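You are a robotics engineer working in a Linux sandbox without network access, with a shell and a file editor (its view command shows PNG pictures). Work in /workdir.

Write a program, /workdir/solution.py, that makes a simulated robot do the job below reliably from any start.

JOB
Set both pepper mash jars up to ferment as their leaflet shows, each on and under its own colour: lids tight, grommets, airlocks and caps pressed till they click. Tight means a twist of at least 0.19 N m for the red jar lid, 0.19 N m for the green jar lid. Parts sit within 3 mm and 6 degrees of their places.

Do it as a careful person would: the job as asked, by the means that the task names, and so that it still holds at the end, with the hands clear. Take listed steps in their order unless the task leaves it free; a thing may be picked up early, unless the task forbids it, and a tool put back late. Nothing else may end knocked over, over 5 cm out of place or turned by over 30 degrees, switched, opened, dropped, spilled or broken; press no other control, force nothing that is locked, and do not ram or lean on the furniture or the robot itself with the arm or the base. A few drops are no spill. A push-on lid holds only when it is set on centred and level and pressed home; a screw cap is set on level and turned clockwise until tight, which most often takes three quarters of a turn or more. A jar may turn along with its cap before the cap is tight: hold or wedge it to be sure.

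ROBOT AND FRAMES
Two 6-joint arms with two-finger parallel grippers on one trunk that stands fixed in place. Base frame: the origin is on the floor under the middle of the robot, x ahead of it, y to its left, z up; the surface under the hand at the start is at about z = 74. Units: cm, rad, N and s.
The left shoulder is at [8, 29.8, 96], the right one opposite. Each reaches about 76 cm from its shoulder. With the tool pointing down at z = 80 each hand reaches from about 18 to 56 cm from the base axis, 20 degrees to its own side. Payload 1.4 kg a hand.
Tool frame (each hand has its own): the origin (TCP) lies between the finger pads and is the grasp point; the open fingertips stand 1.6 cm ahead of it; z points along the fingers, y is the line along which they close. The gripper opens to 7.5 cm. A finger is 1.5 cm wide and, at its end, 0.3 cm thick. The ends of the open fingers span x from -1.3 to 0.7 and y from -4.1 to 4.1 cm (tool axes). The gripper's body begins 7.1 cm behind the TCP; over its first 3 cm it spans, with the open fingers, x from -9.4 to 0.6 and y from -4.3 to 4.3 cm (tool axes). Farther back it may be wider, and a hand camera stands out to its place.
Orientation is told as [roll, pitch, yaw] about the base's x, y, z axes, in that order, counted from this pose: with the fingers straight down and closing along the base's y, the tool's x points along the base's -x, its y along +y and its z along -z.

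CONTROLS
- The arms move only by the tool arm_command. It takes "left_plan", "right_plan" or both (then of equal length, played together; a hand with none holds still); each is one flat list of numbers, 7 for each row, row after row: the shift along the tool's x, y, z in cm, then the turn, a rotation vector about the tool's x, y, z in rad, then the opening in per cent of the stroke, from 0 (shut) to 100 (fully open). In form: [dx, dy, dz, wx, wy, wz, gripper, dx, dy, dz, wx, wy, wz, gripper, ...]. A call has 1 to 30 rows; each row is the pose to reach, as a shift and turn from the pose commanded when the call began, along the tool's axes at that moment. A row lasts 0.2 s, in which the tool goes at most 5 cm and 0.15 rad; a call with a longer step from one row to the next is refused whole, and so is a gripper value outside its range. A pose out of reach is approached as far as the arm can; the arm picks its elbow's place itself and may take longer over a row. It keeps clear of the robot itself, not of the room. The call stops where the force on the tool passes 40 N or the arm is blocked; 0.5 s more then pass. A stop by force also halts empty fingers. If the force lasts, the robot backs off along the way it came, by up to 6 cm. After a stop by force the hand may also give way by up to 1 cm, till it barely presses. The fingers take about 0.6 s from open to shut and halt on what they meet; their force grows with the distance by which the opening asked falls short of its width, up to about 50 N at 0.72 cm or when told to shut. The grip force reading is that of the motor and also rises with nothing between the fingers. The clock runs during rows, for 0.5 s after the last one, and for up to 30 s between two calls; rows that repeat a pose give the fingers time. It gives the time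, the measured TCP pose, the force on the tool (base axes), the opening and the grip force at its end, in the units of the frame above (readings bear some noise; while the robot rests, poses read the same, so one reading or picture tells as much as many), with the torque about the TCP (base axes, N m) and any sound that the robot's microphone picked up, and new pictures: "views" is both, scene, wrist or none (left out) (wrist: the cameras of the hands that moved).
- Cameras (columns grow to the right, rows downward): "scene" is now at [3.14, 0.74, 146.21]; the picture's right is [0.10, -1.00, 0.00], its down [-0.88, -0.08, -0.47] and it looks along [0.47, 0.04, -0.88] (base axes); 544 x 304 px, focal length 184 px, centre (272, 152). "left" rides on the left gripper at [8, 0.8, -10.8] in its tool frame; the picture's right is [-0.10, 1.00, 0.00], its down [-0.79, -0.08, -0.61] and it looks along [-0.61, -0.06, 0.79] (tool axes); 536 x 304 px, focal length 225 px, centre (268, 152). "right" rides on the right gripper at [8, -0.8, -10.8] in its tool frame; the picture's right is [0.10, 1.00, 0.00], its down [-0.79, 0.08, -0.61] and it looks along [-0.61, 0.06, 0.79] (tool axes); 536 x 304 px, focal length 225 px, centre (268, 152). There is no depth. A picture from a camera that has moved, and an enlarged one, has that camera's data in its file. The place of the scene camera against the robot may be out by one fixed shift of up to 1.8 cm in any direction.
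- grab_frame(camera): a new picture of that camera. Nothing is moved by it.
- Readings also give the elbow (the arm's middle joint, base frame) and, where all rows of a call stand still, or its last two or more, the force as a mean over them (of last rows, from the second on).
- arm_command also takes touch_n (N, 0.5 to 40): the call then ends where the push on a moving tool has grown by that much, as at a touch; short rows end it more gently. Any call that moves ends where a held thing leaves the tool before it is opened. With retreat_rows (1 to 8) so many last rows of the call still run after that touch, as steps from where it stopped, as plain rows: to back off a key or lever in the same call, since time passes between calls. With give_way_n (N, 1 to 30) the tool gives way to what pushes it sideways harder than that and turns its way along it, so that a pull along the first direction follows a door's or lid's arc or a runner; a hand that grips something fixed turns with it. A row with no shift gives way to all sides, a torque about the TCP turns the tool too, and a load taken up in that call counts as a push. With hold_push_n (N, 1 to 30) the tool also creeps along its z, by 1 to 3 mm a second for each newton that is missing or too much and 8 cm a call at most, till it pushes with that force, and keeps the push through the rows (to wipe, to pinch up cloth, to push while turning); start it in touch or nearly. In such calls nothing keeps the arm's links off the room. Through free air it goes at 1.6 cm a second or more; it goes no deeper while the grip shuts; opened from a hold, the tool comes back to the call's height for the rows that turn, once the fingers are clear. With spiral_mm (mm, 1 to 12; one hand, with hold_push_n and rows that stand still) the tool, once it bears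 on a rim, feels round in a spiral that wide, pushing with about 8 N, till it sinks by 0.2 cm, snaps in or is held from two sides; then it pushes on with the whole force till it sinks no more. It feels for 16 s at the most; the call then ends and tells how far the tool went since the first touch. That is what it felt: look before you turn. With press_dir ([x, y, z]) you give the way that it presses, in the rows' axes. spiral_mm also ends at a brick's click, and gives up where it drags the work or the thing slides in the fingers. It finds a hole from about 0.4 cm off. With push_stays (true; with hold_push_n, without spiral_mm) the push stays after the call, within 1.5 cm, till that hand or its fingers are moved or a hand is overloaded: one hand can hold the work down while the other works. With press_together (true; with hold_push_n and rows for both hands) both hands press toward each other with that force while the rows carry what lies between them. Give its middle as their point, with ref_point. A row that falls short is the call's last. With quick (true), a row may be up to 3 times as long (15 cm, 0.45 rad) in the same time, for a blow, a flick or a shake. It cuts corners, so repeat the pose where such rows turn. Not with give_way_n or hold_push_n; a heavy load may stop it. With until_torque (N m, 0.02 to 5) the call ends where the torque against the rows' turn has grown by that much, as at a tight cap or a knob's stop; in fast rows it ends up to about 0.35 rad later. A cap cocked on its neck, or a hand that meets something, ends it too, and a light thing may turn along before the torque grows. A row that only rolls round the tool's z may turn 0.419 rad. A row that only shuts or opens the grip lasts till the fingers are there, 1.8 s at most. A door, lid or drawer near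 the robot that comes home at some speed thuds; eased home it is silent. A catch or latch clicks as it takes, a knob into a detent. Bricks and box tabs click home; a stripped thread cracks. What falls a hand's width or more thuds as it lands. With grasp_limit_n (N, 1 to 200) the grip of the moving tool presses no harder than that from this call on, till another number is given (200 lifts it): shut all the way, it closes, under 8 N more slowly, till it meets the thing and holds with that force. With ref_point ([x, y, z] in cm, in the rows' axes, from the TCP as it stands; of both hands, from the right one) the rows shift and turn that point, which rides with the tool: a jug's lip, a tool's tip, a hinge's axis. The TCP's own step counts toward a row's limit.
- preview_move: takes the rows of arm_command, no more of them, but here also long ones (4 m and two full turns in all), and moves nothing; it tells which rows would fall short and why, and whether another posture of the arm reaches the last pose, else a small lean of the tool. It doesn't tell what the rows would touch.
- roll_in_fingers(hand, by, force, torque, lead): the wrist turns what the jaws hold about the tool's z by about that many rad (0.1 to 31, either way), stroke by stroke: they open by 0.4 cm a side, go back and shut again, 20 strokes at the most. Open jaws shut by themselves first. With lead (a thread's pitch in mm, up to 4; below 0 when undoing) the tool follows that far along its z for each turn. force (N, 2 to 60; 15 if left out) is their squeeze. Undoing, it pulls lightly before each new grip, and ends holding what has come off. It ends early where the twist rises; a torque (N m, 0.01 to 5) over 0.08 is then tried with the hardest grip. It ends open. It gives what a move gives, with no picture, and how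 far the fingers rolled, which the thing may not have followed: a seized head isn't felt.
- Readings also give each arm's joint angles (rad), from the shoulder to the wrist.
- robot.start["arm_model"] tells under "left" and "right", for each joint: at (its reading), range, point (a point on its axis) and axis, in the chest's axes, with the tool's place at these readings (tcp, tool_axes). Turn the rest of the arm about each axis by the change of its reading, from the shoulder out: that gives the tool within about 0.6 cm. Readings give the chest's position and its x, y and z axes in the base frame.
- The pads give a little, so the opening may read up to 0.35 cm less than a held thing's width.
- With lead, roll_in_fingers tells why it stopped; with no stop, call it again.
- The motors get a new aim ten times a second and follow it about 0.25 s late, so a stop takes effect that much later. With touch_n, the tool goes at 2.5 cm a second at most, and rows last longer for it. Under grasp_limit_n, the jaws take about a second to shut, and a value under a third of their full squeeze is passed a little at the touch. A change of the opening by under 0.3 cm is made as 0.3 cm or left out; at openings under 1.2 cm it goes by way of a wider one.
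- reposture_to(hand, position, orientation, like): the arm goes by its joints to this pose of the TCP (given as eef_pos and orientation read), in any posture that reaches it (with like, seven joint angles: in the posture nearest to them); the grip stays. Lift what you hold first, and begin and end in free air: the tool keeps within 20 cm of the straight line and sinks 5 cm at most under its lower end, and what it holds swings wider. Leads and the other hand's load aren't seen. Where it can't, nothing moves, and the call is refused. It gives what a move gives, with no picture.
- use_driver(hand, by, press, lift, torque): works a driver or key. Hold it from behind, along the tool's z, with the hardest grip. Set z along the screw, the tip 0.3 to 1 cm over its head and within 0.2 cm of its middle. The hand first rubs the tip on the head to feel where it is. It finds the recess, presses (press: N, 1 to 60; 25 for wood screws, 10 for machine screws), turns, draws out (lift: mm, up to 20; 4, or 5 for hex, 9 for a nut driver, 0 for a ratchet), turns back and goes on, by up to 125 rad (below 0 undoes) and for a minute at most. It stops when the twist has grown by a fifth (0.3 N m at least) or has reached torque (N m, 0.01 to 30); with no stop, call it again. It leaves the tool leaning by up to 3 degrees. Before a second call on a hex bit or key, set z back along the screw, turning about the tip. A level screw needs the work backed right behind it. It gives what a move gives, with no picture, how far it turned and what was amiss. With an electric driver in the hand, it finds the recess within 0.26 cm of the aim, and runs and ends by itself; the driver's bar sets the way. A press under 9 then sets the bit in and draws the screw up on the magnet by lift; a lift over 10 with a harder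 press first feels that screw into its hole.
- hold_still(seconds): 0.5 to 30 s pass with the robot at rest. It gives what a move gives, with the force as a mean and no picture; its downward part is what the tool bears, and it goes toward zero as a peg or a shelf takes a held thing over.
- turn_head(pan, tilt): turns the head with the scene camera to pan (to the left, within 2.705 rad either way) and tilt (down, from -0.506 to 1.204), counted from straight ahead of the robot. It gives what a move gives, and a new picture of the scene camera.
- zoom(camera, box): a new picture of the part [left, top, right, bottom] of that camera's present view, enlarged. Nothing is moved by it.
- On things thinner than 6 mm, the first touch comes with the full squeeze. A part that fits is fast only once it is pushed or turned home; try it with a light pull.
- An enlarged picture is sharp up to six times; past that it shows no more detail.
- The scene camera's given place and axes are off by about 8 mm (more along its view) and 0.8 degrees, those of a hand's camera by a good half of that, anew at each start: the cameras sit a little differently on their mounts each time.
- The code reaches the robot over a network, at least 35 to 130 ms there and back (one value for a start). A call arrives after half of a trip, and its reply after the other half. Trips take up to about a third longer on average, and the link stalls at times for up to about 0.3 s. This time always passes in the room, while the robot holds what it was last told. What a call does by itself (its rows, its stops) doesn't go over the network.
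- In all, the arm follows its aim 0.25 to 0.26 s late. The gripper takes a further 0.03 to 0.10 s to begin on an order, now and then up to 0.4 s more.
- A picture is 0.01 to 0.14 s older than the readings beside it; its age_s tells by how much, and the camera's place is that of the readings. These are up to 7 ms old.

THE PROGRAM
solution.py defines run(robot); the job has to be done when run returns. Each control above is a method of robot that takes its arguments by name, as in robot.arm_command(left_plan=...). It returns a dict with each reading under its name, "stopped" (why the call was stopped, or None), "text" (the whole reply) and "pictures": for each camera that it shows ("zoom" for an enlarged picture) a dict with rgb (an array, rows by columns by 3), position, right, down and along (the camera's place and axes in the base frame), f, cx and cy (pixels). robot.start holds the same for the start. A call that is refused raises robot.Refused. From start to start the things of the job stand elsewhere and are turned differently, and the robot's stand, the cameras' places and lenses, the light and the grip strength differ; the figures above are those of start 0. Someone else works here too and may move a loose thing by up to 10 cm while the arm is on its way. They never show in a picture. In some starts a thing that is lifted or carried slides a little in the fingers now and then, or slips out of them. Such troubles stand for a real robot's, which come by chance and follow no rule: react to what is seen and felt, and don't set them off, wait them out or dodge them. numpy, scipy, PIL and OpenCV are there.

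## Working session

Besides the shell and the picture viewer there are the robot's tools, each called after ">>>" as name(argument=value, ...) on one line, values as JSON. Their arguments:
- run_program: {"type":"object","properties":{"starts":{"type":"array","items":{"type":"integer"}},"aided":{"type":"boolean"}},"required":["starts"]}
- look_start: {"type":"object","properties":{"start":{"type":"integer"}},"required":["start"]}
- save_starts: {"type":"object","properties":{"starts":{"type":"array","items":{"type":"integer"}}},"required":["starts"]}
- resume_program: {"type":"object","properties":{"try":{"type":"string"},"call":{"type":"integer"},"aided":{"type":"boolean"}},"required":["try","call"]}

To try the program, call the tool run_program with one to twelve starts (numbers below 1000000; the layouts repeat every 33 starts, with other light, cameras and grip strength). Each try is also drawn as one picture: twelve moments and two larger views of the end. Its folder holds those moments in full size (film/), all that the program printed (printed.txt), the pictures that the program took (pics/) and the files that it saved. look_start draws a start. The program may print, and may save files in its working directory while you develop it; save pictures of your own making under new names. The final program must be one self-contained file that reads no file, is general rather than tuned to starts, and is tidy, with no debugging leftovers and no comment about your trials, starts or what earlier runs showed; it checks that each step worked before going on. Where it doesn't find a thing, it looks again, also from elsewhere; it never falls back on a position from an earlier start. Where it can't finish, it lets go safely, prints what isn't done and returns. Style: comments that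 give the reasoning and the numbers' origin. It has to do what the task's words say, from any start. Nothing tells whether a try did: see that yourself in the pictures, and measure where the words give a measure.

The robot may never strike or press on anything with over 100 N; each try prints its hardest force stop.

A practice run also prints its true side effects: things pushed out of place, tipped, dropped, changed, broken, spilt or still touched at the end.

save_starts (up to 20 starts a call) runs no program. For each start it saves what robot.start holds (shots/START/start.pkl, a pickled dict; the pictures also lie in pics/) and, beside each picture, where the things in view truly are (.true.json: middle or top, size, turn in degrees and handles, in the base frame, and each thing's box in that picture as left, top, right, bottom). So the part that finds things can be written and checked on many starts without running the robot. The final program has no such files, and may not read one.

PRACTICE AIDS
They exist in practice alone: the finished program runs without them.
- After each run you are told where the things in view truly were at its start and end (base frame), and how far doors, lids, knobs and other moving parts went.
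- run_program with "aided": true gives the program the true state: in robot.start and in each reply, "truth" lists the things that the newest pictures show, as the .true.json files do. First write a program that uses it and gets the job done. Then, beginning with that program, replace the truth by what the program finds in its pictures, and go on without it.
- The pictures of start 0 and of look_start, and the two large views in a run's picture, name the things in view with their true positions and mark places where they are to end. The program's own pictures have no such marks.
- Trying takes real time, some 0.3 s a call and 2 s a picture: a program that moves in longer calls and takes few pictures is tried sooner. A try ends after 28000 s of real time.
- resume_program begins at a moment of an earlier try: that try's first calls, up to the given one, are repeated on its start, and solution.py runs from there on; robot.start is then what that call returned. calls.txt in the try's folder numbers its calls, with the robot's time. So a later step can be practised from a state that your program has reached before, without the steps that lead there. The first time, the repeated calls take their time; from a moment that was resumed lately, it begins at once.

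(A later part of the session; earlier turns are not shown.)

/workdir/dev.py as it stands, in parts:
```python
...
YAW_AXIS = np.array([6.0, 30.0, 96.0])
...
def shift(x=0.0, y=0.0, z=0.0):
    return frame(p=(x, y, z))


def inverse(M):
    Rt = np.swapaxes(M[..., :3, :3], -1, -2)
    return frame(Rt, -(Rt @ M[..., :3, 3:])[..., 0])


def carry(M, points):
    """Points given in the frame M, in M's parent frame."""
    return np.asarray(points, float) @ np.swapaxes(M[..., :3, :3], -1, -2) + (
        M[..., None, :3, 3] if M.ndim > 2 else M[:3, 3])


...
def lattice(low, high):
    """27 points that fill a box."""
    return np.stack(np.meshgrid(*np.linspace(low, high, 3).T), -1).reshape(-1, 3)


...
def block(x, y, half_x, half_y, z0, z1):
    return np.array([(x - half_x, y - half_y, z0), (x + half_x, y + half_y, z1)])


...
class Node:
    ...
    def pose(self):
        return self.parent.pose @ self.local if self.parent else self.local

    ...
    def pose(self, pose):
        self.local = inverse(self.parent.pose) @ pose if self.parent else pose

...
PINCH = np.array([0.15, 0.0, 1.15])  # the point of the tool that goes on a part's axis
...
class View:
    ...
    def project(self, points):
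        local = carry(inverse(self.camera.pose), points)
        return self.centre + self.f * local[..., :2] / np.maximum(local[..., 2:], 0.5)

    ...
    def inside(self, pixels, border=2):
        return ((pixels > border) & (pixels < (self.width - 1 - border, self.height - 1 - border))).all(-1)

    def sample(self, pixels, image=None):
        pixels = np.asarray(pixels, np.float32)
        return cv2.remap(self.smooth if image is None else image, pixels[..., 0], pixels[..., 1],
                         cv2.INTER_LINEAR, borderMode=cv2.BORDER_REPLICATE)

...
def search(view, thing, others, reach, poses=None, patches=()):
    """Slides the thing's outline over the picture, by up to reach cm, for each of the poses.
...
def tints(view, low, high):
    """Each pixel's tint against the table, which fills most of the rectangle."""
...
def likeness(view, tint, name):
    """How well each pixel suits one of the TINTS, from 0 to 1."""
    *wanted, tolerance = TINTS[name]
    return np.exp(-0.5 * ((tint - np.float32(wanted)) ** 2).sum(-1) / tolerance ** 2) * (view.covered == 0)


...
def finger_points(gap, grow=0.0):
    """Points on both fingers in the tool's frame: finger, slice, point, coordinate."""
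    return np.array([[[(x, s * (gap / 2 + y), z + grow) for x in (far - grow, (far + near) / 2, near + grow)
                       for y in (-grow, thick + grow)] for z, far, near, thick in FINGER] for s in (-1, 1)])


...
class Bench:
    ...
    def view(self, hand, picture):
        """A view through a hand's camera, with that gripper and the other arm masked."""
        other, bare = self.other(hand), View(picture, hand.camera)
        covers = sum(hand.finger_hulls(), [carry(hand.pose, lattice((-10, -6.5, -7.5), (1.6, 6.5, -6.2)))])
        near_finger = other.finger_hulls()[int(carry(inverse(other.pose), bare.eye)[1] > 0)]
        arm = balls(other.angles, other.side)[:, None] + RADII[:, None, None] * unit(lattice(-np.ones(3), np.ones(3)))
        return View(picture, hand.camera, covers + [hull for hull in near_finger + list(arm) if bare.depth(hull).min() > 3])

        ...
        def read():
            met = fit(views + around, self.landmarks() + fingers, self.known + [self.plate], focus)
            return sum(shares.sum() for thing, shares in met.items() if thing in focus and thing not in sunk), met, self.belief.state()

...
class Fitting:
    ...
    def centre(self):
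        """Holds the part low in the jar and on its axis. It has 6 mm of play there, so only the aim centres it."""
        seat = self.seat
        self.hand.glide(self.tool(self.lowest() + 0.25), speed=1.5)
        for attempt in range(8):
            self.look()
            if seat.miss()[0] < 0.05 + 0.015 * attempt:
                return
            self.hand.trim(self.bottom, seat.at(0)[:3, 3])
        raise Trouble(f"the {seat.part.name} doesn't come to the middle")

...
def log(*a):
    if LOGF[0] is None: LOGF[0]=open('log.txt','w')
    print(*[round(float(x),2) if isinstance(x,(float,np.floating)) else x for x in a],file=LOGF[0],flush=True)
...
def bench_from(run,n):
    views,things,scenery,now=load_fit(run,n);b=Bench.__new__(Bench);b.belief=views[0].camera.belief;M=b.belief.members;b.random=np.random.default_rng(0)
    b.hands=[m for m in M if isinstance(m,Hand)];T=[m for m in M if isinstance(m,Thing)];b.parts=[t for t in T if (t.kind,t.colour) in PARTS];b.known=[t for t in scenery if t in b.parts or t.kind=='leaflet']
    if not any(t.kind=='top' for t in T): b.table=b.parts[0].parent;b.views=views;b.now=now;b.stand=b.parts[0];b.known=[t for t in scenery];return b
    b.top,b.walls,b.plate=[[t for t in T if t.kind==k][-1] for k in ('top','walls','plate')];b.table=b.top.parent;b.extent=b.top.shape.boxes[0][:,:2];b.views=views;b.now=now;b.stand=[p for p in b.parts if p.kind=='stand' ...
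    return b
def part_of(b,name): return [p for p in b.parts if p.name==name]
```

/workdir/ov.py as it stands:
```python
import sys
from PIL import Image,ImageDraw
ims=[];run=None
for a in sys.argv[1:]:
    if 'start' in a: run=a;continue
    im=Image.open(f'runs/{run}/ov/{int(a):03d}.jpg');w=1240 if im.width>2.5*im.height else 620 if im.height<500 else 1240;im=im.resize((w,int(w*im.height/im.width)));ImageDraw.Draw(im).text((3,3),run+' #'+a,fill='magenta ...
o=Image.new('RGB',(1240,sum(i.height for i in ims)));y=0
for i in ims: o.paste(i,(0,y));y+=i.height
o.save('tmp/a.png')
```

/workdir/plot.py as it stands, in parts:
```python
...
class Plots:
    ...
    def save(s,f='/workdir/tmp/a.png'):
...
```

```bash
cd /workdir && sed -n 1,22p runs/030_start36/log.txt | cut -c1-200; sed -n 1,12p runs/030_start102/log.txt | cut -c1-200; cat > tmp/a.py <<'E'
from dev import *
for run,ns in (('030_start36',range(16,32)),('030_start102',range(16,25)),('030_start69',(16,17,18,22,23))):
  for n in ns:
    try: b=bench_from(run,n)
    except Exception as e: continue
    j=part_of(b,'red jar')[0];h=b.hands[0]
    print(run,n,j.middle,'r %.1f'%np.linalg.norm((j.middle-YAW_AXIS)[:2]),np.degrees(h.error[:6]),'sd',np.degrees(np.sqrt(np.diag(b.belief.covariance)[h.block][:6])),'q',h.angles[1:4],h.pose[:3,3])
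E
./py tmp/a.py; sed -n 1,60p src/b_kin.py
```

```text
bearings #16 table [-0.6   1.98] stand err [array([1.34, 1.04])] [array([-2. ,  1. , -1.1,  0.8, -1. , -1.6]), array([ 0.1,  1.8, -3.1,  0.7,  0.2, -0.2])]
== red jar t38 call 21
TROUBLE the red jar is out of reach #17 call 27 ['bring', 'fetch', 'plan_move']
survey #21 t52 missing []
== red jar t52 call 33
  pick red jar [81.17 42.57 78.57] left [ 0.23 80.    1.    0.96] #21
    jar yaw-hand: est -30.0 true -30.8
    jar yaw-hand lifted: est -30.1 true -30.7
    picked gap 4.68 hold err [ 0.02 -0.04  0.13 -0.13 -0.31  0.06] t70
  pick red jar [42.46  2.99 78.57] left [ 1.33 45.    0.    0.97] #26
    jar yaw-hand: est 12.2 true 12.0
    jar yaw-hand lifted: est 12.3 true 12.0
    picked gap 4.78 hold err [-0.01 -0.05  0.02  0.63 -0.1  -0.3 ] t105
  at seat left lean 44 gap 4.78 stroke 0 r 61
  look t111 est [ 0.41 -0.44] z 5.09 tilt 0.2 | true [ 0.53 -0.54] z 4.90 tilt 0/0 #31 met 0.72 0.85
  look t113 est [-0.15 -0.05] z 3.57 tilt 0.3 | true [ 0.03 -0.14] z 3.40 tilt 1/0 #32 met 0.49 0.74
  look t120 est [ 0.16 -0.09] z 3.72 tilt 0.4 | true [ 0.33 -0.14] z 3.60 tilt 0/0 #33 met 0.59 0.74
  look t128 est [ 0.17 -0.11] z 3.69 tilt 0.5 | true [ 0.33 -0.24] z 3.50 tilt 0/0 #34 met 0.60 0.76
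  sunk(aim 5, 6) False t140 est [-0.01  0.1 ] z 2.02 tilt 1.0  
  look t145 est [-0.22  0.06] z 1.24 tilt 1.8 | true [ 0.13 -0.04] z 1.20 tilt 0/0 #35 met 0.47 0.67
== green jar t145 call 116
  pick green jar [42.38 19.88 78.58] left [ 0.95 45.    0.    0.94] #35
bearings #16 table [0.16 2.14] stand err [array([0.78, 1.15])] [array([-1.9,  0.3, -0.1,  0.3, -1.3, -1.1]), array([ 0.3,  1.8, -3. ,  0.6, -0.1, -0.5])]
== red jar t39 call 23
  pick red jar [80.09 42.37 78.57] left [ 0.24 75.    0.    0.97] #16
    jar yaw-hand: est -29.6 true -31.5
    jar yaw-hand lifted: est -29.3 true -31.6
    picked gap 4.75 hold err [-0.    0.13 -0.35  0.15  1.49 -0.69] t65
  pick red jar [41.15 -0.91 78.57] left [ 0.97 40.    0.    0.97] #21
    jar yaw-hand: est 5.9 true 3.9
    jar yaw-hand lifted: est 5.9 true 3.9
    picked gap 4.75 hold err [-0.01 -0.01 -0.04  0.43  0.12  0.09] t102
  at seat left lean 40 gap 4.75 stroke 0 r 60
  look t108 est [-0.04 -0.34] z 4.65 tilt 0.6 | true [ 0.03 -0.44] z 4.50 tilt 1/0 #26 met 0.71 0.83
030_start36 16 [81.38 42.59 78.57] r 76.4 [-1.97  0.96 -1.13  0.84 -1.04 -1.63] sd [0.2  0.23 0.27 0.26 0.19 0.37] q [-0.58  1.75  1.38] [ 23.69  31.32 110.91]
030_start36 17 [81.38 42.59 78.57] r 76.4 [-1.97  0.96 -1.13  0.84 -1.04 -1.63] sd [0.2  0.23 0.27 0.26 0.19 0.37] q [1.   1.08 0.1 ] [70.73 40.76 85.9 ]
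030_start36 18 [81.41 42.94 78.57] r 76.5 [-1.95  0.88 -1.07  0.81 -1.02 -1.56] sd [0.19 0.19 0.26 0.25 0.18 0.34] q [-0.57  1.75  1.38] [ 23.91  30.97 110.9 ]
030_start36 19 [81.24 42.63 78.57] r 76.3 [-1.9   0.86 -1.01  0.79 -1.   -1.51] sd [0.18 0.19 0.25 0.25 0.18 0.33] q [-0.58  1.75  1.38] [ 23.9   30.95 110.89]
030_start36 20 [81.24 42.63 78.57] r 76.3 [-1.9   0.86 -1.01  0.79 -1.   -1.51] sd [0.18 0.19 0.25 0.25 0.18 0.33] q [-0.58  1.75  1.38] [ 23.9   30.95 110.89]
030_start36 21 [81.17 42.57 78.57] r 76.2 [-1.88  0.84 -0.98  0.77 -1.   -1.5 ] sd [0.18 0.18 0.25 0.25 0.18 0.33] q [-0.58  1.75  1.37] [ 23.9   30.94 110.87]
030_start36 22 [81.17 42.57 78.57] r 76.2 [-1.88  0.84 -0.98  0.77 -1.   -1.5 ] sd [0.18 0.18 0.25 0.25 0.18 0.33] q [1.11 0.94 0.02] [73.85 42.29 86.08]
030_start36 23 [81.1  42.64 78.57] r 76.2 [-1.87  0.8  -0.95  0.76 -0.99 -1.46] sd [0.17 0.17 0.25 0.25 0.17 0.32] q [ 1.5   0.51 -0.24] [79.94 42.77 84.28]
030_start36 24 [81.09 42.64 78.57] r 76.1 [-1.87  0.8  -0.95  0.76 -0.99 -1.46] sd [0.17 0.17 0.25 0.25 0.17 0.32] q [ 1.5   0.51 -0.24] [79.94 42.77 84.28]
030_start36 25 [80.58 42.44 79.88] r 75.6 [-1.87  0.8  -0.95  0.76 -0.99 -1.46] sd [0.17 0.17 0.25 0.25 0.17 0.32] q [ 1.45  0.59 -0.26] [79.59 42.61 84.6 ]
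030_start36 26 [42.65  2.86 80.57] r 45.6 [-1.87  0.84 -0.98  0.77 -1.   -1.49] sd [0.16 0.16 0.24 0.24 0.17 0.3 ] q [ 0.6   2.39 -1.13] [41.57  2.86 85.33]
030_start36 27 [42.46  2.99 78.57] r 45.4 [-1.87  0.87 -0.99  0.8  -1.03 -1.54] sd [0.15 0.14 0.21 0.21 0.16 0.29] q [ 0.11  2.29 -0.05] [38.37  6.8  88.13]
030_start36 28 [41.68  2.96 78.58] r 44.8 [-1.88  0.88 -1.04  0.88 -0.99 -1.54] sd [0.14 0.14 0.19 0.2  0.16 0.28] q [ 0.32  2.15 -0.11] [41.01  3.31 85.4 ]
030_start36 29 [41.54  3.   78.58] r 44.6 [-1.89  0.88 -1.05  0.9  -0.99 -1.55] sd [0.14 0.13 0.19 0.19 0.16 0.28] q [ 0.36  2.18 -0.18] [40.99  3.48 83.88]
030_start36 30 [41.41  3.   81.12] r 44.5 [-1.89  0.88 -1.06  0.92 -0.98 -1.55] sd [0.14 0.13 0.18 0.19 0.16 0.28] q [ 0.31  2.15 -0.09] [40.95  3.44 85.86]
030_start36 31 [65.18 16.54 83.54] r 60.7 [-1.91  0.88 -1.03  0.96 -0.96 -1.52] sd [0.14 0.13 0.18 0.19 0.15 0.27] q [0.84 1.19 0.34] [64.53 16.72 88.19]
030_start102 16 [80.09 42.37 78.57] r 75.1 [-1.92  0.34 -0.13  0.35 -1.25 -1.09] sd [0.2  0.25 0.3  0.27 0.19 0.36] q [-0.59  1.75  1.39] [ 23.4   31.13 110.94]
030_start102 17 [80.09 42.37 78.57] r 75.1 [-1.92  0.34 -0.13  0.35 -1.25 -1.09] sd [0.2  0.25 0.3  0.27 0.19 0.36] q [1.11 0.7  0.46] [71.38 41.22 88.84]
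030_start102 18 [80.09 42.53 78.57] r 75.1 [-1.85  0.26 -0.07  0.36 -1.21 -0.97] sd [0.19 0.23 0.29 0.27 0.18 0.35] q [ 1.41  0.59 -0.15] [79.01 42.96 84.66]
030_start102 19 [80.08 42.48 78.57] r 75.1 [-1.83  0.32 -0.1   0.38 -1.2  -0.97] sd [0.18 0.2  0.28 0.27 0.18 0.34] q [ 1.44  0.62 -0.2 ] [78.83 42.78 82.87]
030_start102 20 [79.87 42.45 80.9 ] r 74.9 [-1.82  0.32 -0.1   0.38 -1.2  -0.96] sd [0.18 0.2  0.28 0.27 0.18 0.33] q [ 1.38  0.67 -0.19] [78.64 42.6  84.68]
030_start102 21 [41.68 -1.14 80.88] r 47.4 [-1.81  0.33 -0.11  0.39 -1.2  -0.96] sd [0.17 0.19 0.27 0.27 0.18 0.32] q [ 0.54  2.46 -1.14] [40.61 -0.55 84.64]
030_start102 22 [41.15 -0.91 78.57] r 46.8 [-1.85  0.33 -0.11  0.46 -1.21 -1.03] sd [0.16 0.18 0.24 0.23 0.17 0.31] q [0.24 2.04 0.21] [38.5   3.54 88.6 ]
030_start102 23 [41.18 -0.87 78.58] r 46.8 [-1.87  0.35 -0.17  0.52 -1.15 -1.03] sd [0.16 0.17 0.22 0.22 0.17 0.31] q [0.44 1.92 0.13] [40.76 -0.31 85.33]
030_start102 24 [41.18 -0.87 78.58] r 46.8 [-1.89  0.36 -0.18  0.55 -1.14 -1.05] sd [0.15 0.17 0.22 0.21 0.17 0.31] q [0.47 1.93 0.08] [40.9  -0.41 83.96]
030_start69 16 [82.11 42.55 78.57] r 77.1 [-1.7   1.45 -2.21  1.72 -1.01 -1.5 ] sd [0.2  0.23 0.28 0.27 0.19 0.38] q [-0.56  1.72  1.39] [ 24.16  31.43 111.41]
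030_start69 17 [82.11 42.55 78.57] r 77.1 [-1.7   1.45 -2.21  1.72 -1.01 -1.5 ] sd [0.21 0.23 0.28 0.27 0.2  0.38] q [1.04 1.01 0.14] [71.39 40.95 85.71]
030_start69 18 [81.37 42.72 78.57] r 76.4 [-1.69  1.39 -2.18  1.71 -1.01 -1.46] sd [0.2  0.22 0.28 0.26 0.19 0.36] q [-0.57  1.74  1.39] [ 23.85  31.06 111.14]
030_start69 22 [81.82 42.52 78.57] r 76.8 [-1.67  1.35 -2.1   1.67 -1.01 -1.44] sd [0.19 0.21 0.27 0.25 0.19 0.36] q [1.03 1.03 0.12] [71.26 40.73 85.68]
030_start69 23 [81.39 42.69 78.57] r 76.4 [-1.67  1.31 -2.06  1.65 -1.   -1.4 ] sd [0.18 0.2  0.26 0.25 0.18 0.34] q [-0.57  1.75  1.38] [ 23.98  30.96 110.85]


# ---------------------------------------------------------------------------
# Rigid poses and the arm's kinematics (cm, rad; poses are 4 x 4 matrices)
# ---------------------------------------------------------------------------

SIDE = {"left": 1, "right": -1}
TOOL_DOWN = np.diag([-1.0, 1.0, -1.0])  # the tool's axes at orientation [0, 0, 0]
UP = np.array([0.0, 0.0, 1.0])

# Link lengths and joint ranges, from robot.start["arm_model"]. The third of the
# seven joints that are read is a dummy and is left out everywhere.
YAW_AXIS = np.array([6.0, 30.0, 96.0])
SHOULDER_OUT, UPPER_ARM, FOREARM, ELBOW_STRAIGHT = 2.0, 26.41, 25.22, 0.24
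WRIST_LINK, HAND_LENGTH, HAND_CRANK = 7.40, 16.63, 4.40
JOINT_LOW = np.array([-2.58, -1.53, ELBOW_STRAIGHT, -1.536, 0.035, -2.06])
JOINT_HIGH = np.array([3.01, 2.05, 3.05, 1.536, 3.10, 2.06])


def turn(axis, angle):
    """Rotation matrices about x, y or z (axis 0, 1, 2); angle may be an array."""
    angle = np.asarray(angle, float)
    i, j = (axis + 1) % 3, (axis + 2) % 3
    R = np.zeros(angle.shape + (3, 3))
    R[..., axis, axis] = 1.0
    R[..., i, i] = R[..., j, j] = np.cos(angle)
    R[..., j, i] = np.sin(angle)
    R[..., i, j] = -np.sin(angle)
    return R


def frame(R=np.eye(3), p=(0.0, 0.0, 0.0)):
    R, p = np.asarray(R, float), np.asarray(p, float)
    M = np.zeros(np.broadcast_shapes(R.shape[:-2], p.shape[:-1]) + (4, 4))
    M[..., :3, :3], M[..., :3, 3], M[..., 3, 3] = R, p, 1.0
    return M


def shift(x=0.0, y=0.0, z=0.0):
    return frame(p=(x, y, z))


def inverse(M):
    Rt = np.swapaxes(M[..., :3, :3], -1, -2)
    return frame(Rt, -(Rt @ M[..., :3, 3:])[..., 0])


def carry(M, points):
    """Points given in the frame M, in M's parent frame."""
    return np.asarray(points, float) @ np.swapaxes(M[..., :3, :3], -1, -2) + (
        M[..., None, :3, 3] if M.ndim > 2 else M[:3, 3])


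def rotvec(R):
    return Rotation.from_matrix(R).as_rotvec()


def rotmat(vector):
    return Rotation.from_rotvec(vector).as_matrix()
```

```bash
cd /workdir && ./py -c "
from PIL import Image
fs=['runs/030_start42/ov/018.jpg','runs/030_start42/ov/021.jpg','runs/030_start69/ov/047.jpg','runs/030_start69/ov/049.jpg']
ims=[Image.open(f).crop((0,0,750,426)) for f in fs];o=Image.new('RGB',(1500,852))
for i,m in enumerate(ims): o.paste(m,(i%2*750,i//2*426))
o.save('tmp/a.png')"
```

```text
(no output)
```

View /workdir/tmp/a.png

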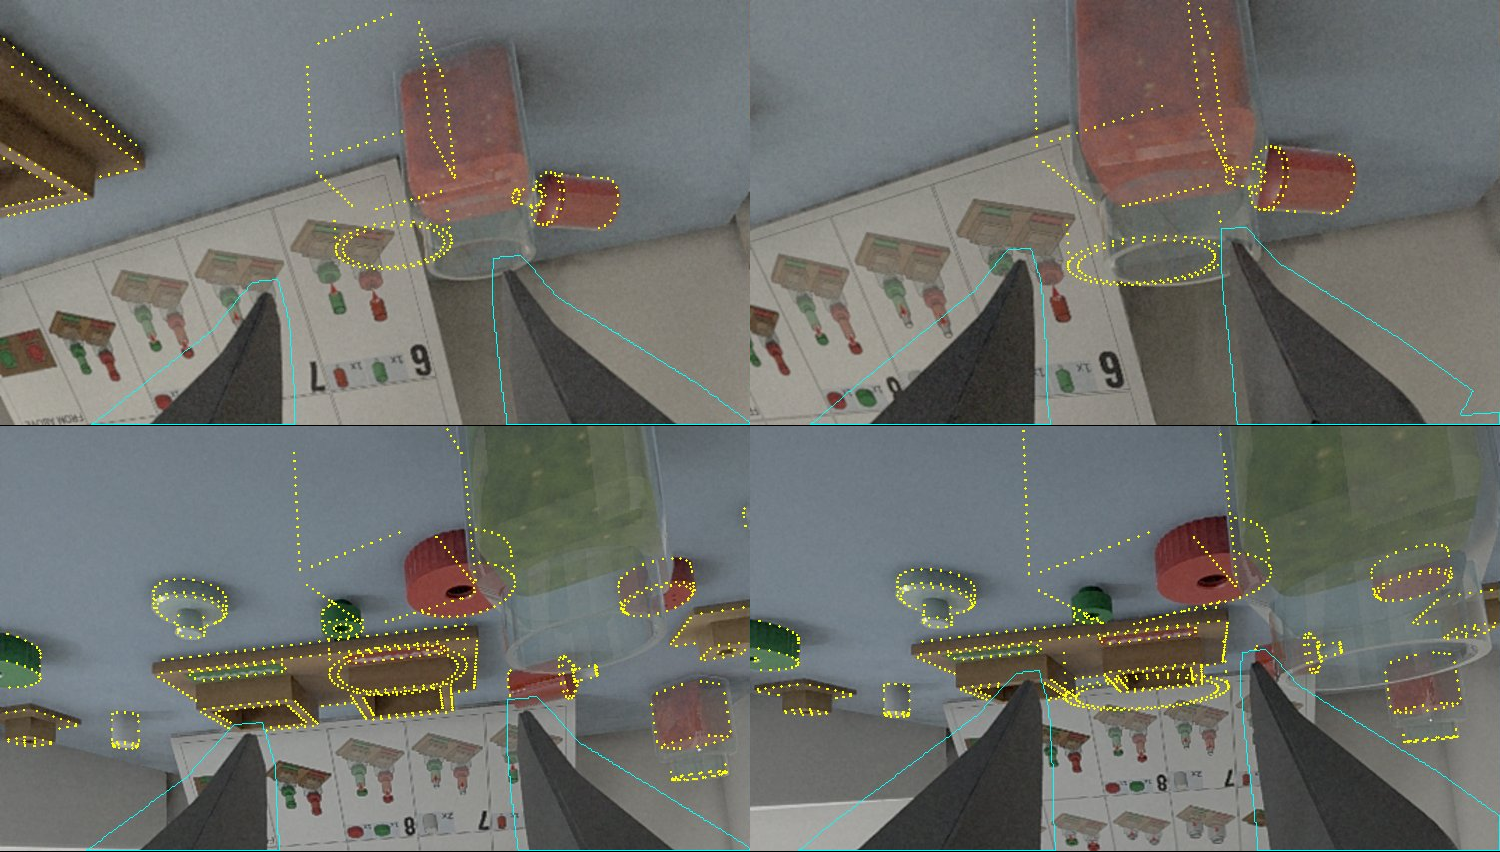

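```bash
cd /workdir && cat src/f_survey.py
```

```text
# ---------------------------------------------------------------------------
# Finding the table and the things on it
# ---------------------------------------------------------------------------

# Tints as log(red / green) and log(blue / green) less those of the bare table, which takes out
# the light and the camera's cast, and how far a pixel may differ. Measured in scene pictures.
TINTS = {
    "leaflet": (0.13, -0.13, 0.07), "stand": (0.42, -0.5, 0.15), "rack": (0.38, -0.5, 0.13),
    "weight": (-0.01, -0.11, 0.05), "bell": (0.1, -0.08, 0.05), "stem": (0.12, -0.09, 0.05),
    "red jar": (0.56, -0.13, 0.24), "green jar": (-0.05, -0.42, 0.2),
    "red airlock": (0.9, -0.21, 0.35), "green airlock": (-0.38, -0.52, 0.27),
    "red": (1.25, -0.22, 0.25), "green": (-0.64, -0.72, 0.18),
}
# Where a thing shows a tint that isn't simply that of its core: the main tint comes first.
# The labels tell the stand's ends apart, and the white stem those of an airlock.
PATCHES = {
    "jar": [(None, block(0, 0, 2.0, 2.0, 1.0, 5.2))],
    "airlock": [(None, block(0, 0, 0.8, 0.8, 2.8, 6.2)), ("stem", block(0, 0, 0.1, 0.1, 0.3, 1.1))],
    "stand": [(None, block(0, POCKET_Y, 10.5, 3.0, 1.0, 1.0)), ("red", block(-POCKET_X, -4.8, 3.2, 0.1, 1.0, 1.0)),
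              ("green", block(POCKET_X, -4.8, 3.2, 0.1, 1.0, 1.0))],
}
FOUND = 0.3  # the least score of a search that knew nothing of the thing's place


def stitch(tiles):
    """One picture from enlarged parts of one view."""
    cx, cy = max(tile["cx"] for tile in tiles), max(tile["cy"] for tile in tiles)
    corners = np.rint([(cy - tile["cy"], cx - tile["cx"]) for tile in tiles]).astype(int)
    height, width = tiles[0]["rgb"].shape[:2]
    rgb = np.zeros((*(corners.max(0) + (height, width)), 3), np.uint8)
    for (top, left), tile in zip(corners, tiles):
        rgb[top:top + height, left:left + width] = tile["rgb"]
    return dict(tiles[0], rgb=rgb, cx=cx, cy=cy)


def level_grid(low, high, step):
    return np.stack(np.meshgrid(np.arange(low[0], high[0], step), np.arange(low[1], high[1], step),
                                [TABLE_Z], indexing="ij"), -1)[:, :, 0]


def tints(view, low, high):
    """Each pixel's tint against the table, which fills most of the rectangle."""
    logs = np.log(view.smooth + 4)
    tint = logs[..., [0, 2]] - logs[..., [1, 1]]
    pixels = view.project(level_grid(low, high, 0.5))
    shown = view.inside(pixels) & (view.sample(pixels, view.covered) == 0)
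    return tint - np.median(view.sample(pixels, tint)[shown], 0) if shown.any() else tint


def likeness(view, tint, name):
    """How well each pixel suits one of the TINTS, from 0 to 1."""
    *wanted, tolerance = TINTS[name]
    return np.exp(-0.5 * ((tint - np.float32(wanted)) ** 2).sum(-1) / tolerance ** 2) * (view.covered == 0)


def table_extent(view):
    """The low and the high corner of the table top, which is bluer than the walls and the floor.

    A rim of the table's size finds it to 2 cm, and then each edge is found by itself.
    """
    step, band = 0.25, 12
    grid = level_grid((5, -55), (115, 75), step)
    beyond_plate = np.maximum(grid, (18, -99, 0))  # the robot's own plate is blue too
    tint = view.sample(view.project(beyond_plate), tints(view, (40, -15), (60, 35)))
    top = np.clip(tint[..., 1] - tint[..., 0], -0.2, 0)
    size = np.rint(np.divide(TABLE_SIZE, step)).astype(int)
    rim = np.pad(np.pad(np.zeros(size - 2 * band, np.float32), band, constant_values=1), band, constant_values=-1)
    score = cv2.matchTemplate(top, rim - rim.mean(), cv2.TM_CCORR)
    low = np.array(np.unravel_index(np.argmax(score), score.shape)) + band
    corners = np.array([low, low + size])
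    for axis in (0, 1):
        strip = np.moveaxis(top, axis, 0)[:, low[1 - axis]:low[1 - axis] + size[1 - axis]]
        rise = np.gradient(cv2.GaussianBlur(strip, (0, 0), 1.5).mean(1))
        for corner, sign in zip(corners, (1, -1)):
            corner[axis] += np.argmax(sign * rise[corner[axis] - band:corner[axis] + band]) - band
    return grid[tuple(corners.T)][:, :2]


def silhouette(view, thing, grow=0):
    mask = np.zeros((view.height, view.width), np.uint8)
    if view.depth(thing.middle) > thing.shape.size:
        pixels = np.clip(view.project(carry(thing.pose, thing.shape.skin())), -20000, 20000)
        cv2.fillConvexPoly(mask, cv2.convexHull(pixels.astype(np.int32)), 1)
    return cv2.dilate(mask, np.ones((2 * grow + 1, 2 * grow + 1))) > 0


def resting_poses(kind):
    """The ways in which a thing stands or lies at the start, its middle over the origin."""
    shape = SHAPES[kind]
    yaws = {"stand": np.arange(0, 360, 3), "rack": np.arange(0, 90, 10), "jar": np.arange(0, 90, 7.5),
            "airlock": np.arange(0, 360, 10)}.get(kind, [0])
    tilt = np.pi / 2 * (kind == "airlock")
    poses = frame(turn(2, np.radians(yaws)) @ turn(1, tilt))
    poses[:, :3, 3] = -poses[:, :3, :3] @ shape.middle
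    poses[:, 2, 3] = TABLE_Z - (shape.skin() @ poses[0, 2, :3]).min()
    return poses


def find_leaflet(view, tint, extent):
    """It has the tint of the walls, so it is told by the two corners of its foot."""
    grid = level_grid(extent[0] + 2, extent[1] - 2, 0.25)
    white = (view.sample(view.project(grid), likeness(view, tint, "leaflet")) > 0.3).astype(np.uint8)
    _, labels, sizes, _ = cv2.connectedComponentsWithStats(cv2.morphologyEx(white, cv2.MORPH_OPEN, np.ones((4, 4))))
    if len(sizes) < 2:
        return None
    sheet = labels == 1 + np.argmax(sizes[1:, cv2.CC_STAT_AREA])
    a, b = (grid[sheet][np.argmin(grid[sheet] @ (1, s * 0.5, 0))] for s in (1, -1))
    columns = np.flatnonzero((grid[0, :, 1] > a[1] + 1) & (grid[0, :, 1] < b[1] - 1) & sheet.any(0))
    if len(columns) < 100:
        return None
    # Things that stand before the foot hide pieces of it.
    foot = grid[np.argmax(sheet[:, columns], 0), columns, :2].astype(np.float32)
    dx, dy, x, y = cv2.fitLine(foot, cv2.DIST_WELSCH, 0.3, 0.01, 0.01).ravel()
    middle = (a[1] + b[1]) / 2
    return frame(turn(2, -np.arctan(dx / dy)) @ turn(1, LEAFLET_LEAN), (x + (middle - y) * dx / dy, middle, TABLE_Z))


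def seeds(patches, grid, thing):
    """Places for the thing's middle, from a map of how well the table's colours suit it."""
    radius, long = 0.45 * thing.shape.size / 0.25, int(5 * thing.shape.size / 0.25) | 1
    blurred = cv2.GaussianBlur(patches, (0, 0), radius)
    # Strips of wall along the table's edges run on, while the patch of a thing ends.
    peaks = blurred - np.maximum(*(cv2.morphologyEx(blurred, cv2.MORPH_OPEN, np.ones(size)) for size in ((1, long), (long, 1))))
    for _ in range(2 if thing.kind == "stand" else 12):
        row, column = np.unravel_index(np.argmax(peaks), peaks.shape)
        if peaks[row, column] > 0.05:
            cv2.circle(peaks, (int(column), int(row)), int(2.5 * radius), 0, -1)
            yield grid[row, column, :2]


def locate(view, tint, extent, thing, known, poses):
    """Looks all over the table for the thing. Gives the score and the pose of the best find."""
    core = thing.pivot + 0.5 * (np.array([thing.shape.low, thing.shape.high]) - thing.pivot)
    own = thing.name if thing.name in TINTS else thing.colour
    patches = [(likeness(view, tint, name or own), lattice(*box), 0.5 if name else 0.0)
               for name, box in PATCHES.get(thing.kind, [(None, core)])]
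    free, others = patches[0][0].copy(), [other for other in known if not other.rides_on(thing)]
    for other in others:
        free[silhouette(view, other, 2)] *= 0.5 if other.kind == "jar" and thing.kind != "airlock" else 0.0
    height = carry(poses[0], thing.pivot)[2]
    grid = level_grid(extent[0] - 1, extent[1] + 1, 0.25)
    grid[..., 2] = height
    pixels = view.project(grid)
    best, start = (0.0, None), thing.local
    for seed in seeds(view.sample(pixels, free) * view.inside(pixels) * (view.depth(grid) > 3), grid, thing):
        for reach in (min(0.9 * thing.shape.size, 7.0), 1.5):  # once more, as the perspective has changed
            thing.pose = shift(*seed) @ poses[0]
            score, pose, slide = search(view, thing, known, reach, shift(*seed) @ poses, patches)
            seed = view.on_plane(view.project(carry(pose, thing.pivot)) + slide, height)[:2]
            thing.pose = shift(*seed - carry(pose, thing.pivot)[:2]) @ pose
            if score < 0.5 * max(best[0], FOUND):
                break
        # The few edges of a thing that is mostly hidden are easily met by chance.
        shown, whole = (len(visible_edges(view, thing, hiding, 0.2)[0]) for hiding in (known, []))
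        score *= min(shown / (0.8 * whole + 1), 1.0)
        points = carry(thing.pose, lattice(*core))
        on_table = (extent[0] < seed).all() and (seed < extent[1] + 0.5).all()
        if score > best[0] and on_table and all(other.shape.distance(carry(inverse(other.pose), points)).min() > 0 for other in others):
            best = (score, thing.pose)
    thing.local = start
    return best
```

```bash
cd /workdir && sed -n 1,95p src/e_vision.py
```

```text
# ---------------------------------------------------------------------------
# Fitting known shapes to pictures by their edges
# ---------------------------------------------------------------------------

PINCH = np.array([0.15, 0.0, 1.15])  # the point of the tool that goes on a part's axis
SLIDE = np.r_[0.15, 0.04, 0.15, np.radians([1.5, 5, 1.5])]  # doubt of a carried part, along the tool's axes


def camera_pose(picture):
    axes = np.c_[picture["right"], picture["down"], picture["along"]]
    return frame(Rotation.from_matrix(axes).as_matrix(), picture["position"])


class View:
    """A picture and its camera, whose pose is the filter's and not the one that is told."""

    def __init__(self, picture, camera, covers=()):
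        self.rgb, self.camera, self.f = picture["rgb"], camera, float(picture["f"])
        self.centre = np.array([picture["cx"], picture["cy"]]) - 0.5  # of pixel middles
        self.height, self.width = self.rgb.shape[:2]
        self.smooth = cv2.GaussianBlur(self.rgb.astype(np.float32), (0, 0), 0.8)
        self.covered = np.zeros((self.height, self.width), np.uint8)  # by the robot itself
        for corners in covers:
            pixels = np.clip(self.project(corners), -20000, 20000).astype(np.int32)
            cv2.fillConvexPoly(self.covered, cv2.convexHull(pixels), 1)

    @property
    def eye(self):
        return self.camera.pose[:3, 3]

    def project(self, points):
        local = carry(inverse(self.camera.pose), points)
        return self.centre + self.f * local[..., :2] / np.maximum(local[..., 2:], 0.5)

    def depth(self, points):
        pose = self.camera.pose
        return (np.asarray(points) - pose[:3, 3]) @ pose[:3, 2]

    def scale(self, thing):
        """Pixels to a cm at the thing."""
        return self.f / max(self.depth(thing.middle), 3.0)

    def inside(self, pixels, border=2):
        return ((pixels > border) & (pixels < (self.width - 1 - border, self.height - 1 - border))).all(-1)

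    def sample(self, pixels, image=None):
        pixels = np.asarray(pixels, np.float32)
        return cv2.remap(self.smooth if image is None else image, pixels[..., 0], pixels[..., 1],
                         cv2.INTER_LINEAR, borderMode=cv2.BORDER_REPLICATE)

    def on_plane(self, pixels, height):
        """Where the rays of the pixels meet a level plane."""
        pixels = np.asarray(pixels, float)
        rays = np.concatenate([(pixels - self.centre) / self.f, np.ones(pixels.shape[:-1] + (1,))], -1)
        rays = rays @ self.camera.pose[:3, :3].T
        return self.eye + rays * (height - self.eye[2]) / np.minimum(rays[..., 2:], -1e-3)


def outline(shape, eye, step):
    """Points on the shape's edges about step apart, and their tangents; all in its own frame."""
    points, tangents = [], []
    lines = list(shape.lines)
    for radius, z in shape.rings:
        count = int(np.clip(2 * np.pi * radius / step, 10, 90))
        a = np.arange(count) * 2 * np.pi / count
        points.append(np.c_[radius * np.cos(a), radius * np.sin(a), np.full(count, z)])
        tangents.append(np.c_[-np.sin(a), np.cos(a), np.zeros(count)])
    for (r0, z0), (r1, z1), (x, y) in shape.cones:
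        away, radius = np.hypot(eye[0] - x, eye[1] - y), r0 + (r1 - r0) * (eye[2] - z0) / (z1 - z0)
        if away > 1.2 * abs(radius):
            for a in np.arctan2(eye[1] - y, eye[0] - x) + np.array([-1, 1]) * np.arccos(radius / away):
                lines.append(np.array([(x + r * np.cos(a), y + r * np.sin(a), z) for r, z in ((r0, z0), (r1, z1))]))
    for a, b in lines:
        count = int(np.clip(np.linalg.norm(b - a) / step, 1, 40))
        points.append(a + (b - a) * ((np.arange(count) + 0.5) / count)[:, None])
        tangents.append(np.tile(unit(b - a), (count, 1)))
    return np.concatenate(points), np.concatenate(tangents)


def hidden(points, eye, thing):
    """Which of the points the thing hides from the eye."""
    skin = 0.03  # solids are shrunk by this, so that they don't hide their own edges
    back = inverse(thing.pose)
    p = carry(back, points)
    d = carry(back, eye) - p
    d = np.where(np.abs(d) < 1e-9, 1e-9, d)
    result = np.zeros(len(p), bool)
    drums, boxes = thing.shape.opaque
    for low, high in boxes:
        a, b = (low + skin - p) / d, (high - skin - p) / d
        result |= np.maximum(np.minimum(a, b).max(1), 0) < np.minimum(np.maximum(a, b).min(1), 1)
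    flat = d[:, 0] ** 2 + d[:, 1] ** 2
    nearest = -(p[:, 0] * d[:, 0] + p[:, 1] * d[:, 1]) / flat
```

```bash
cd /workdir && cat > tmp/a.py <<'E'
from dev import *
import glob,re
from multiprocessing import Pool
def stat(view,like,pose):
    px=view.project(carry(pose,lattice(*block(0,0,1.8,1.8,1.5,5.0))))
    ok=view.inside(px)&(view.sample(px[None],view.covered)[0]==0)
    return (view.sample(px[None],like)[0]>0.15)[ok].mean() if ok.any() else 1.
def job(d):
    run=d[5:];out=[];rng=np.random.default_rng(0)
    for l in open(d+'/log.txt'):
        m=re.match(r'  pick (\w+ jar) .*#(\d+)',l)
        if not m: continue
        n=int(m[2])+1
        b=bench_from(run,n);v=b.views[-1];b2=bench_from(run,n+1);j=part_of(b2,m[1])[0];j0=part_of(b,m[1])[0]
        v.camera=[c for c in b2.hands if c.name==v.camera.parent.name][0].camera if 0 else v.camera
        like=likeness(v,tints(v,*b.extent),j.name)
        s=stat(v,like,j0.pose)
        sh=[[stat(v,like,shift(r*np.cos(a),r*np.sin(a))@j0.pose) for a in np.arange(8)*np.pi/4] for r in (2,3.5)]
        out.append('%s %s #%d %.2f | %s | %s'%(run,m[1],n,s,np.round(sh[0],1),np.round(sh[1],1)))
    return '\n'.join(out)
with Pool(2) as p: print('\n'.join(p.map(job,sorted(glob.glob('runs/029_start*')+glob.glob('runs/030_start*')))))
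E
./py tmp/a.py | awk '{print}' | sort -k5 -n | awk 'NR<=16 || NR%6==0'
```

```text
030_start69 green jar #47 0.00 | [0.  0.1 0.2 0.1 0.  0.  0.  0. ] | [0.  0.3 0.5 0.2 0.  0.  0.  0. ]
029_start67 green jar #25 0.07 | [0.3 0.1 0.  0.  0.  0.1 0.1 0.3] | [0.3 0.  0.  0.  0.  0.  0.1 0.4]
029_start50 red jar #17 0.22 | [0.4 0.1 0.  0.  0.1 0.3 0.6 0.6] | [0.5 0.  0.  0.  0.  0.4 0.6 0.7]
030_start42 red jar #17 0.22 | [0.4 0.6 0.5 0.2 0.1 0.  0.  0.1] | [0.5 0.8 0.7 0.3 0.  0.  0.  0. ]
029_start37 red jar #17 0.59 | [0.4 0.6 0.5 0.8 0.8 0.5 0.4 0.4] | [0.1 0.3 0.4 0.7 0.8 0.4 0.2 0.1]
030_start36 red jar #27 0.72 | [0.7 0.4 0.5 0.7 1.  0.9 1.  0.9] | [0.3 0.2 0.4 0.8 0.8 0.5 0.8 0.9]
030_start75 green jar #25 0.74 | [0.7 0.5 0.4 0.6 0.8 0.9 1.  1. ] | [0.6 0.4 0.2 0.4 0.7 0.5 0.9 0.8]
029_start42 green jar #26 0.81 | [0.7 0.6 0.5 0.6 0.8 0.8 0.9 1. ] | [0.7 0.4 0.2 0.4 0.8 0.6 0.7 0.9]
030_start42 green jar #35 0.81 | [0.7 0.5 0.5 0.6 0.8 0.8 0.9 1. ] | [0.6 0.4 0.2 0.4 0.8 0.6 0.8 0.9]
029_start50 red jar #23 0.85 | [1.  1.  0.9 0.9 0.8 0.6 0.6 0.8] | [1.  0.8 0.7 0.9 0.6 0.2 0.3 0.6]
030_start79 green jar #25 0.85 | [0.9 0.6 0.5 0.5 0.7 0.8 0.9 0.8] | [0.8 0.5 0.3 0.2 0.6 0.8 0.6 0.8]
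029_start37 green jar #26 0.89 | [0.9 0.7 0.6 0.7 0.6 0.6 0.7 1. ] | [0.9 0.4 0.3 0.4 0.4 0.3 0.6 0.9]
029_start50 green jar #43 0.89 | [0.7 0.6 0.5 0.6 0.7 0.7 0.8 1. ] | [0.7 0.3 0.3 0.4 0.4 0.3 0.5 0.8]
029_start41 green jar #25 0.92 | [1.  0.8 0.8 0.8 0.8 0.7 0.8 1. ] | [0.9 0.5 0.3 0.8 0.7 0.6 0.7 1. ]
029_start46 green jar #25 0.92 | [0.9 0.7 0.5 0.6 0.7 0.9 0.9 0.8] | [0.8 0.6 0.3 0.3 0.6 0.7 0.6 0.7]
029_start43 green jar #43 0.93 | [1.  0.8 0.6 0.6 0.8 0.7 0.7 0.7] | [0.9 0.7 0.4 0.3 0.7 0.5 0.5 0.6]
029_start66 red jar #17 0.93 | [0.8 0.7 0.6 0.6 0.7 0.7 0.7 0.8] | [0.7 0.6 0.4 0.3 0.4 0.5 0.4 0.7]
029_start38 red jar #17 0.96 | [0.8 0.8 0.7 0.8 0.7 0.6 0.6 0.7] | [0.7 0.5 0.3 0.5 0.5 0.3 0.3 0.4]
030_start102 green jar #31 0.96 | [1.  0.7 0.6 0.7 0.8 0.8 0.8 0.9] | [0.9 0.5 0.3 0.4 0.8 0.5 0.4 0.8]
030_start78 green jar #25 0.96 | [0.8 0.7 0.7 0.7 0.9 0.7 0.7 1. ] | [0.7 0.4 0.4 0.8 0.8 0.4 0.5 0.9]
030_start102 red jar #17 1.00 | [0.9 1.  0.9 0.8 0.9 0.8 0.6 0.7] | [0.9 0.8 0.6 0.6 0.9 0.5 0.3 0.4]
030_start45 green jar #25 1.00 | [0.9 0.7 0.6 0.7 0.8 0.7 0.7 1. ] | [0.8 0.3 0.3 0.7 0.7 0.4 0.6 0.7]
```

```bash
cd /workdir && cat > tmp/a.py <<'E'
from dev import *
import glob,re
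for d in sorted(glob.glob('runs/030_start*')):
    L=open(d+'/log.txt').read().split('\n')
    for i,l in enumerate(L):
        if l.startswith('REL') or "come to the middle" in l:
            k=i
            while not L[k].startswith('  look'): k-=1
            n=int(re.search(r'#(\d+)',L[k])[1]);b=bench_from(d[5:],n);h=[h for h in b.hands if h.held][0];w=h.held;hold=inverse(w.local)
            jar=min([p for p in b.parts if p.kind=='jar'],key=lambda j:np.linalg.norm(j.middle-w.middle))
            sl=finger_points(1.44);f=np.linspace(sl[:,:-1],sl[:,1:],20).reshape(-1,3)
            fj=carry(inverse(jar.pose)@h.pose,f);r=np.hypot(*fj[:,:2].T)[fj[:,2]<9.15].max()
            fw=carry(hold,f);tw=fw[np.hypot(*fw[:,:2].T)>2.12]
            print(d[14:],n,'tips %.2f'%fw[:,2].min(),'pinch',carry(hold,PINCH),'z est %.2f'%(inverse(jar.pose)@w.pose)[2,3],'limit(no margin, shut) %.2f'%(9.15-tw[:,2].min()),'rmax %.2f'%r,re.sub(r'y \[.*?\] ','',l[:70]))
E
./py tmp/a.py; ./py ov.py 030_start74 53 55 57 58
```

```text
102 48 tips 1.41 pinch [ 0.13 -0.07  2.03] z est 6.34 limit(no margin, shut) 6.09 rmax 1.94 REL False lean 40 [0, 0, 6.1, 1] [0, 0, 5.8, 0] [0, 0, 5.8
102 61 tips 1.28 pinch [0.01 0.01 1.91] z est 7.20 limit(no margin, shut) 6.48 rmax 1.49 REL True lean 44 [0, 0, 7.0, 1] [0, 0, 7.0, 1] [1, 1, 5.8,
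36 55 tips 1.40 pinch [ 0.14 -0.06  2.03] z est 6.86 limit(no margin, shut) 6.04 rmax 1.46 REL False lean 39 [0, 0, 6.6, 2] [3, 1, 5.8, 0] [3, 1, 5.8
36 66 tips 1.46 pinch [0.37 0.13 2.11] z est 6.42 limit(no margin, shut) 6.04 rmax 1.72 REL True lean 44 [-1, 0, 6.2, 1] [-1, 0, 6.2, 1] [-1, 1, 5
39 43 tips 1.09 pinch [0.04 0.14 1.72] z est 6.63 limit(no margin, shut) 6.20 rmax 1.76 REL False lean 35 [0, 0, 6.5, 1] [0, -1, 5.8, 0] [0, -1,
39 54 tips 1.26 pinch [0.06 0.16 1.82] z est 6.05 limit(no margin, shut) 5.43 rmax 1.91 REL True lean 20 [0, 0, 5.9, 1] [0, 0, 5.9, 1] [0, 0, 5.
42 55 tips 1.38 pinch [0.2  0.11 2.02] z est 6.48 limit(no margin, shut) 6.29 rmax 1.97 REL False lean 45 [0, 0, 6.3, 0] [1, 0, 5.8, 0] [1, 0, 5
42 64 tips 1.36 pinch [0.11 0.18 1.96] z est 6.57 limit(no margin, shut) 5.64 rmax 1.56 REL True lean 30 [0, 0, 6.4, 0] [1, 1, 6.5, 0] [2, 0, 5.
45 44 tips 1.43 pinch [0.3  0.06 1.98] z est 6.53 limit(no margin, shut) 5.60 rmax 1.72 REL False lean 20 [0, 0, 6.3, 1] [1, 0, 5.8, 0] [1, 0, 5.8
45 56 tips 1.22 pinch [ 0.04 -0.15  1.86] z est 6.91 limit(no margin, shut) 6.48 rmax 1.70 REL True lean 44 [0, 1, 6.8, 0] [0, 1, 6.8, 0] [-1, 2, 5.8
69 78 tips 1.50 pinch [-0.22 -0.1   2.15] z est 6.98 limit(no margin, shut) 6.75 rmax 1.82 REL True lean 55 [0, 0, 6.8, 1] [-1, -1, 6.7, 1] [2, 1, 
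72 42 tips 1.36 pinch [0.1  0.16 1.99] z est 6.51 limit(no margin, shut) 5.93 rmax 1.66 REL False lean 35 [0, 0, 6.3, 0] [0, 0, 5.8, 0] [0, 0, 5
72 54 tips 1.36 pinch [0.03 0.02 1.91] z est 5.98 limit(no margin, shut) 5.26 rmax 1.75 REL True lean 21 [-1, 0, 5.9, 0] [-1, 0, 5.9, 0] [-1, 0,
74 58 tips 1.19 pinch [-0.1  -0.19  1.83] z est 6.54 limit(no margin, shut) 6.47 rmax 2.35 TROUBLE the weight doesn't come to the middle #58 call 214 ['bring', '
74 108 tips 1.22 pinch [ 0.   -0.01  1.83] z est 6.70 limit(no margin, shut) 5.85 rmax 1.58 REL True lean 28 [0, 0, 6.6, 0] [0, 0, 6.6, 0] [-2, 0, 5.8
75 47 tips 1.21 pinch [ 0.06 -0.07  1.84] z est 6.87 limit(no margin, shut) 6.31 rmax 1.59 REL False lean 39 [1, 0, 6.7, 0] [-2, -1, 5.8, 0] [-2, -1,
75 62 tips 1.31 pinch [-0.02  0.05  1.96] z est 6.45 limit(no margin, shut) 6.70 rmax 2.50 REL True lean 49 [0, 1, 6.3, 1] [0, 1, 6.3, 1] [1, 0, 5.8,
76 42 tips 1.53 pinch [-0.18 -0.07  2.17] z est 6.76 limit(no margin, shut) 6.45 rmax 1.77 REL False lean 45 [1, 1, 6.6, 0] [3, -1, 5.8, 0] [3, -1,
76 62 tips 1.30 pinch [0.13 0.05 1.9 ] z est 6.26 limit(no margin, shut) 5.73 rmax 1.83 REL True lean 30 [-1, 0, 6.2, 1] [-1, 1, 6.1, 1] [-1, 1, 5
78 41 tips 1.39 pinch [ 0.06 -0.    1.94] z est 6.09 limit(no margin, shut) 5.17 rmax 1.75 REL False lean 20 [1, -1, 6.0, 0] [1, -1, 5.8, 0] [1, -1, 
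78 56 tips 1.17 pinch [-0.  -0.1  1.8] z est 6.81 limit(no margin, shut) 6.36 rmax 1.79 REL True lean 40 [-1, 0, 6.7, 0] [-1, 0, 6.7, 0] [-2, 1, 5
79 45 tips 1.47 pinch [-0.03 -0.    2.08] z est 6.01 limit(no margin, shut) 5.97 rmax 2.13 REL False lean 35 [0, 0, 5.8, 1] [-1, 0, 5.8, 0] [-1, 0, 5
79 56 tips 1.54 pinch [0.12 0.02 2.16] z est 6.22 limit(no margin, shut) 5.96 rmax 1.88 REL True lean 40 [0, 0, 6.1, 0] [0, 0, 6.1, 0] [0, 0, 5.
```

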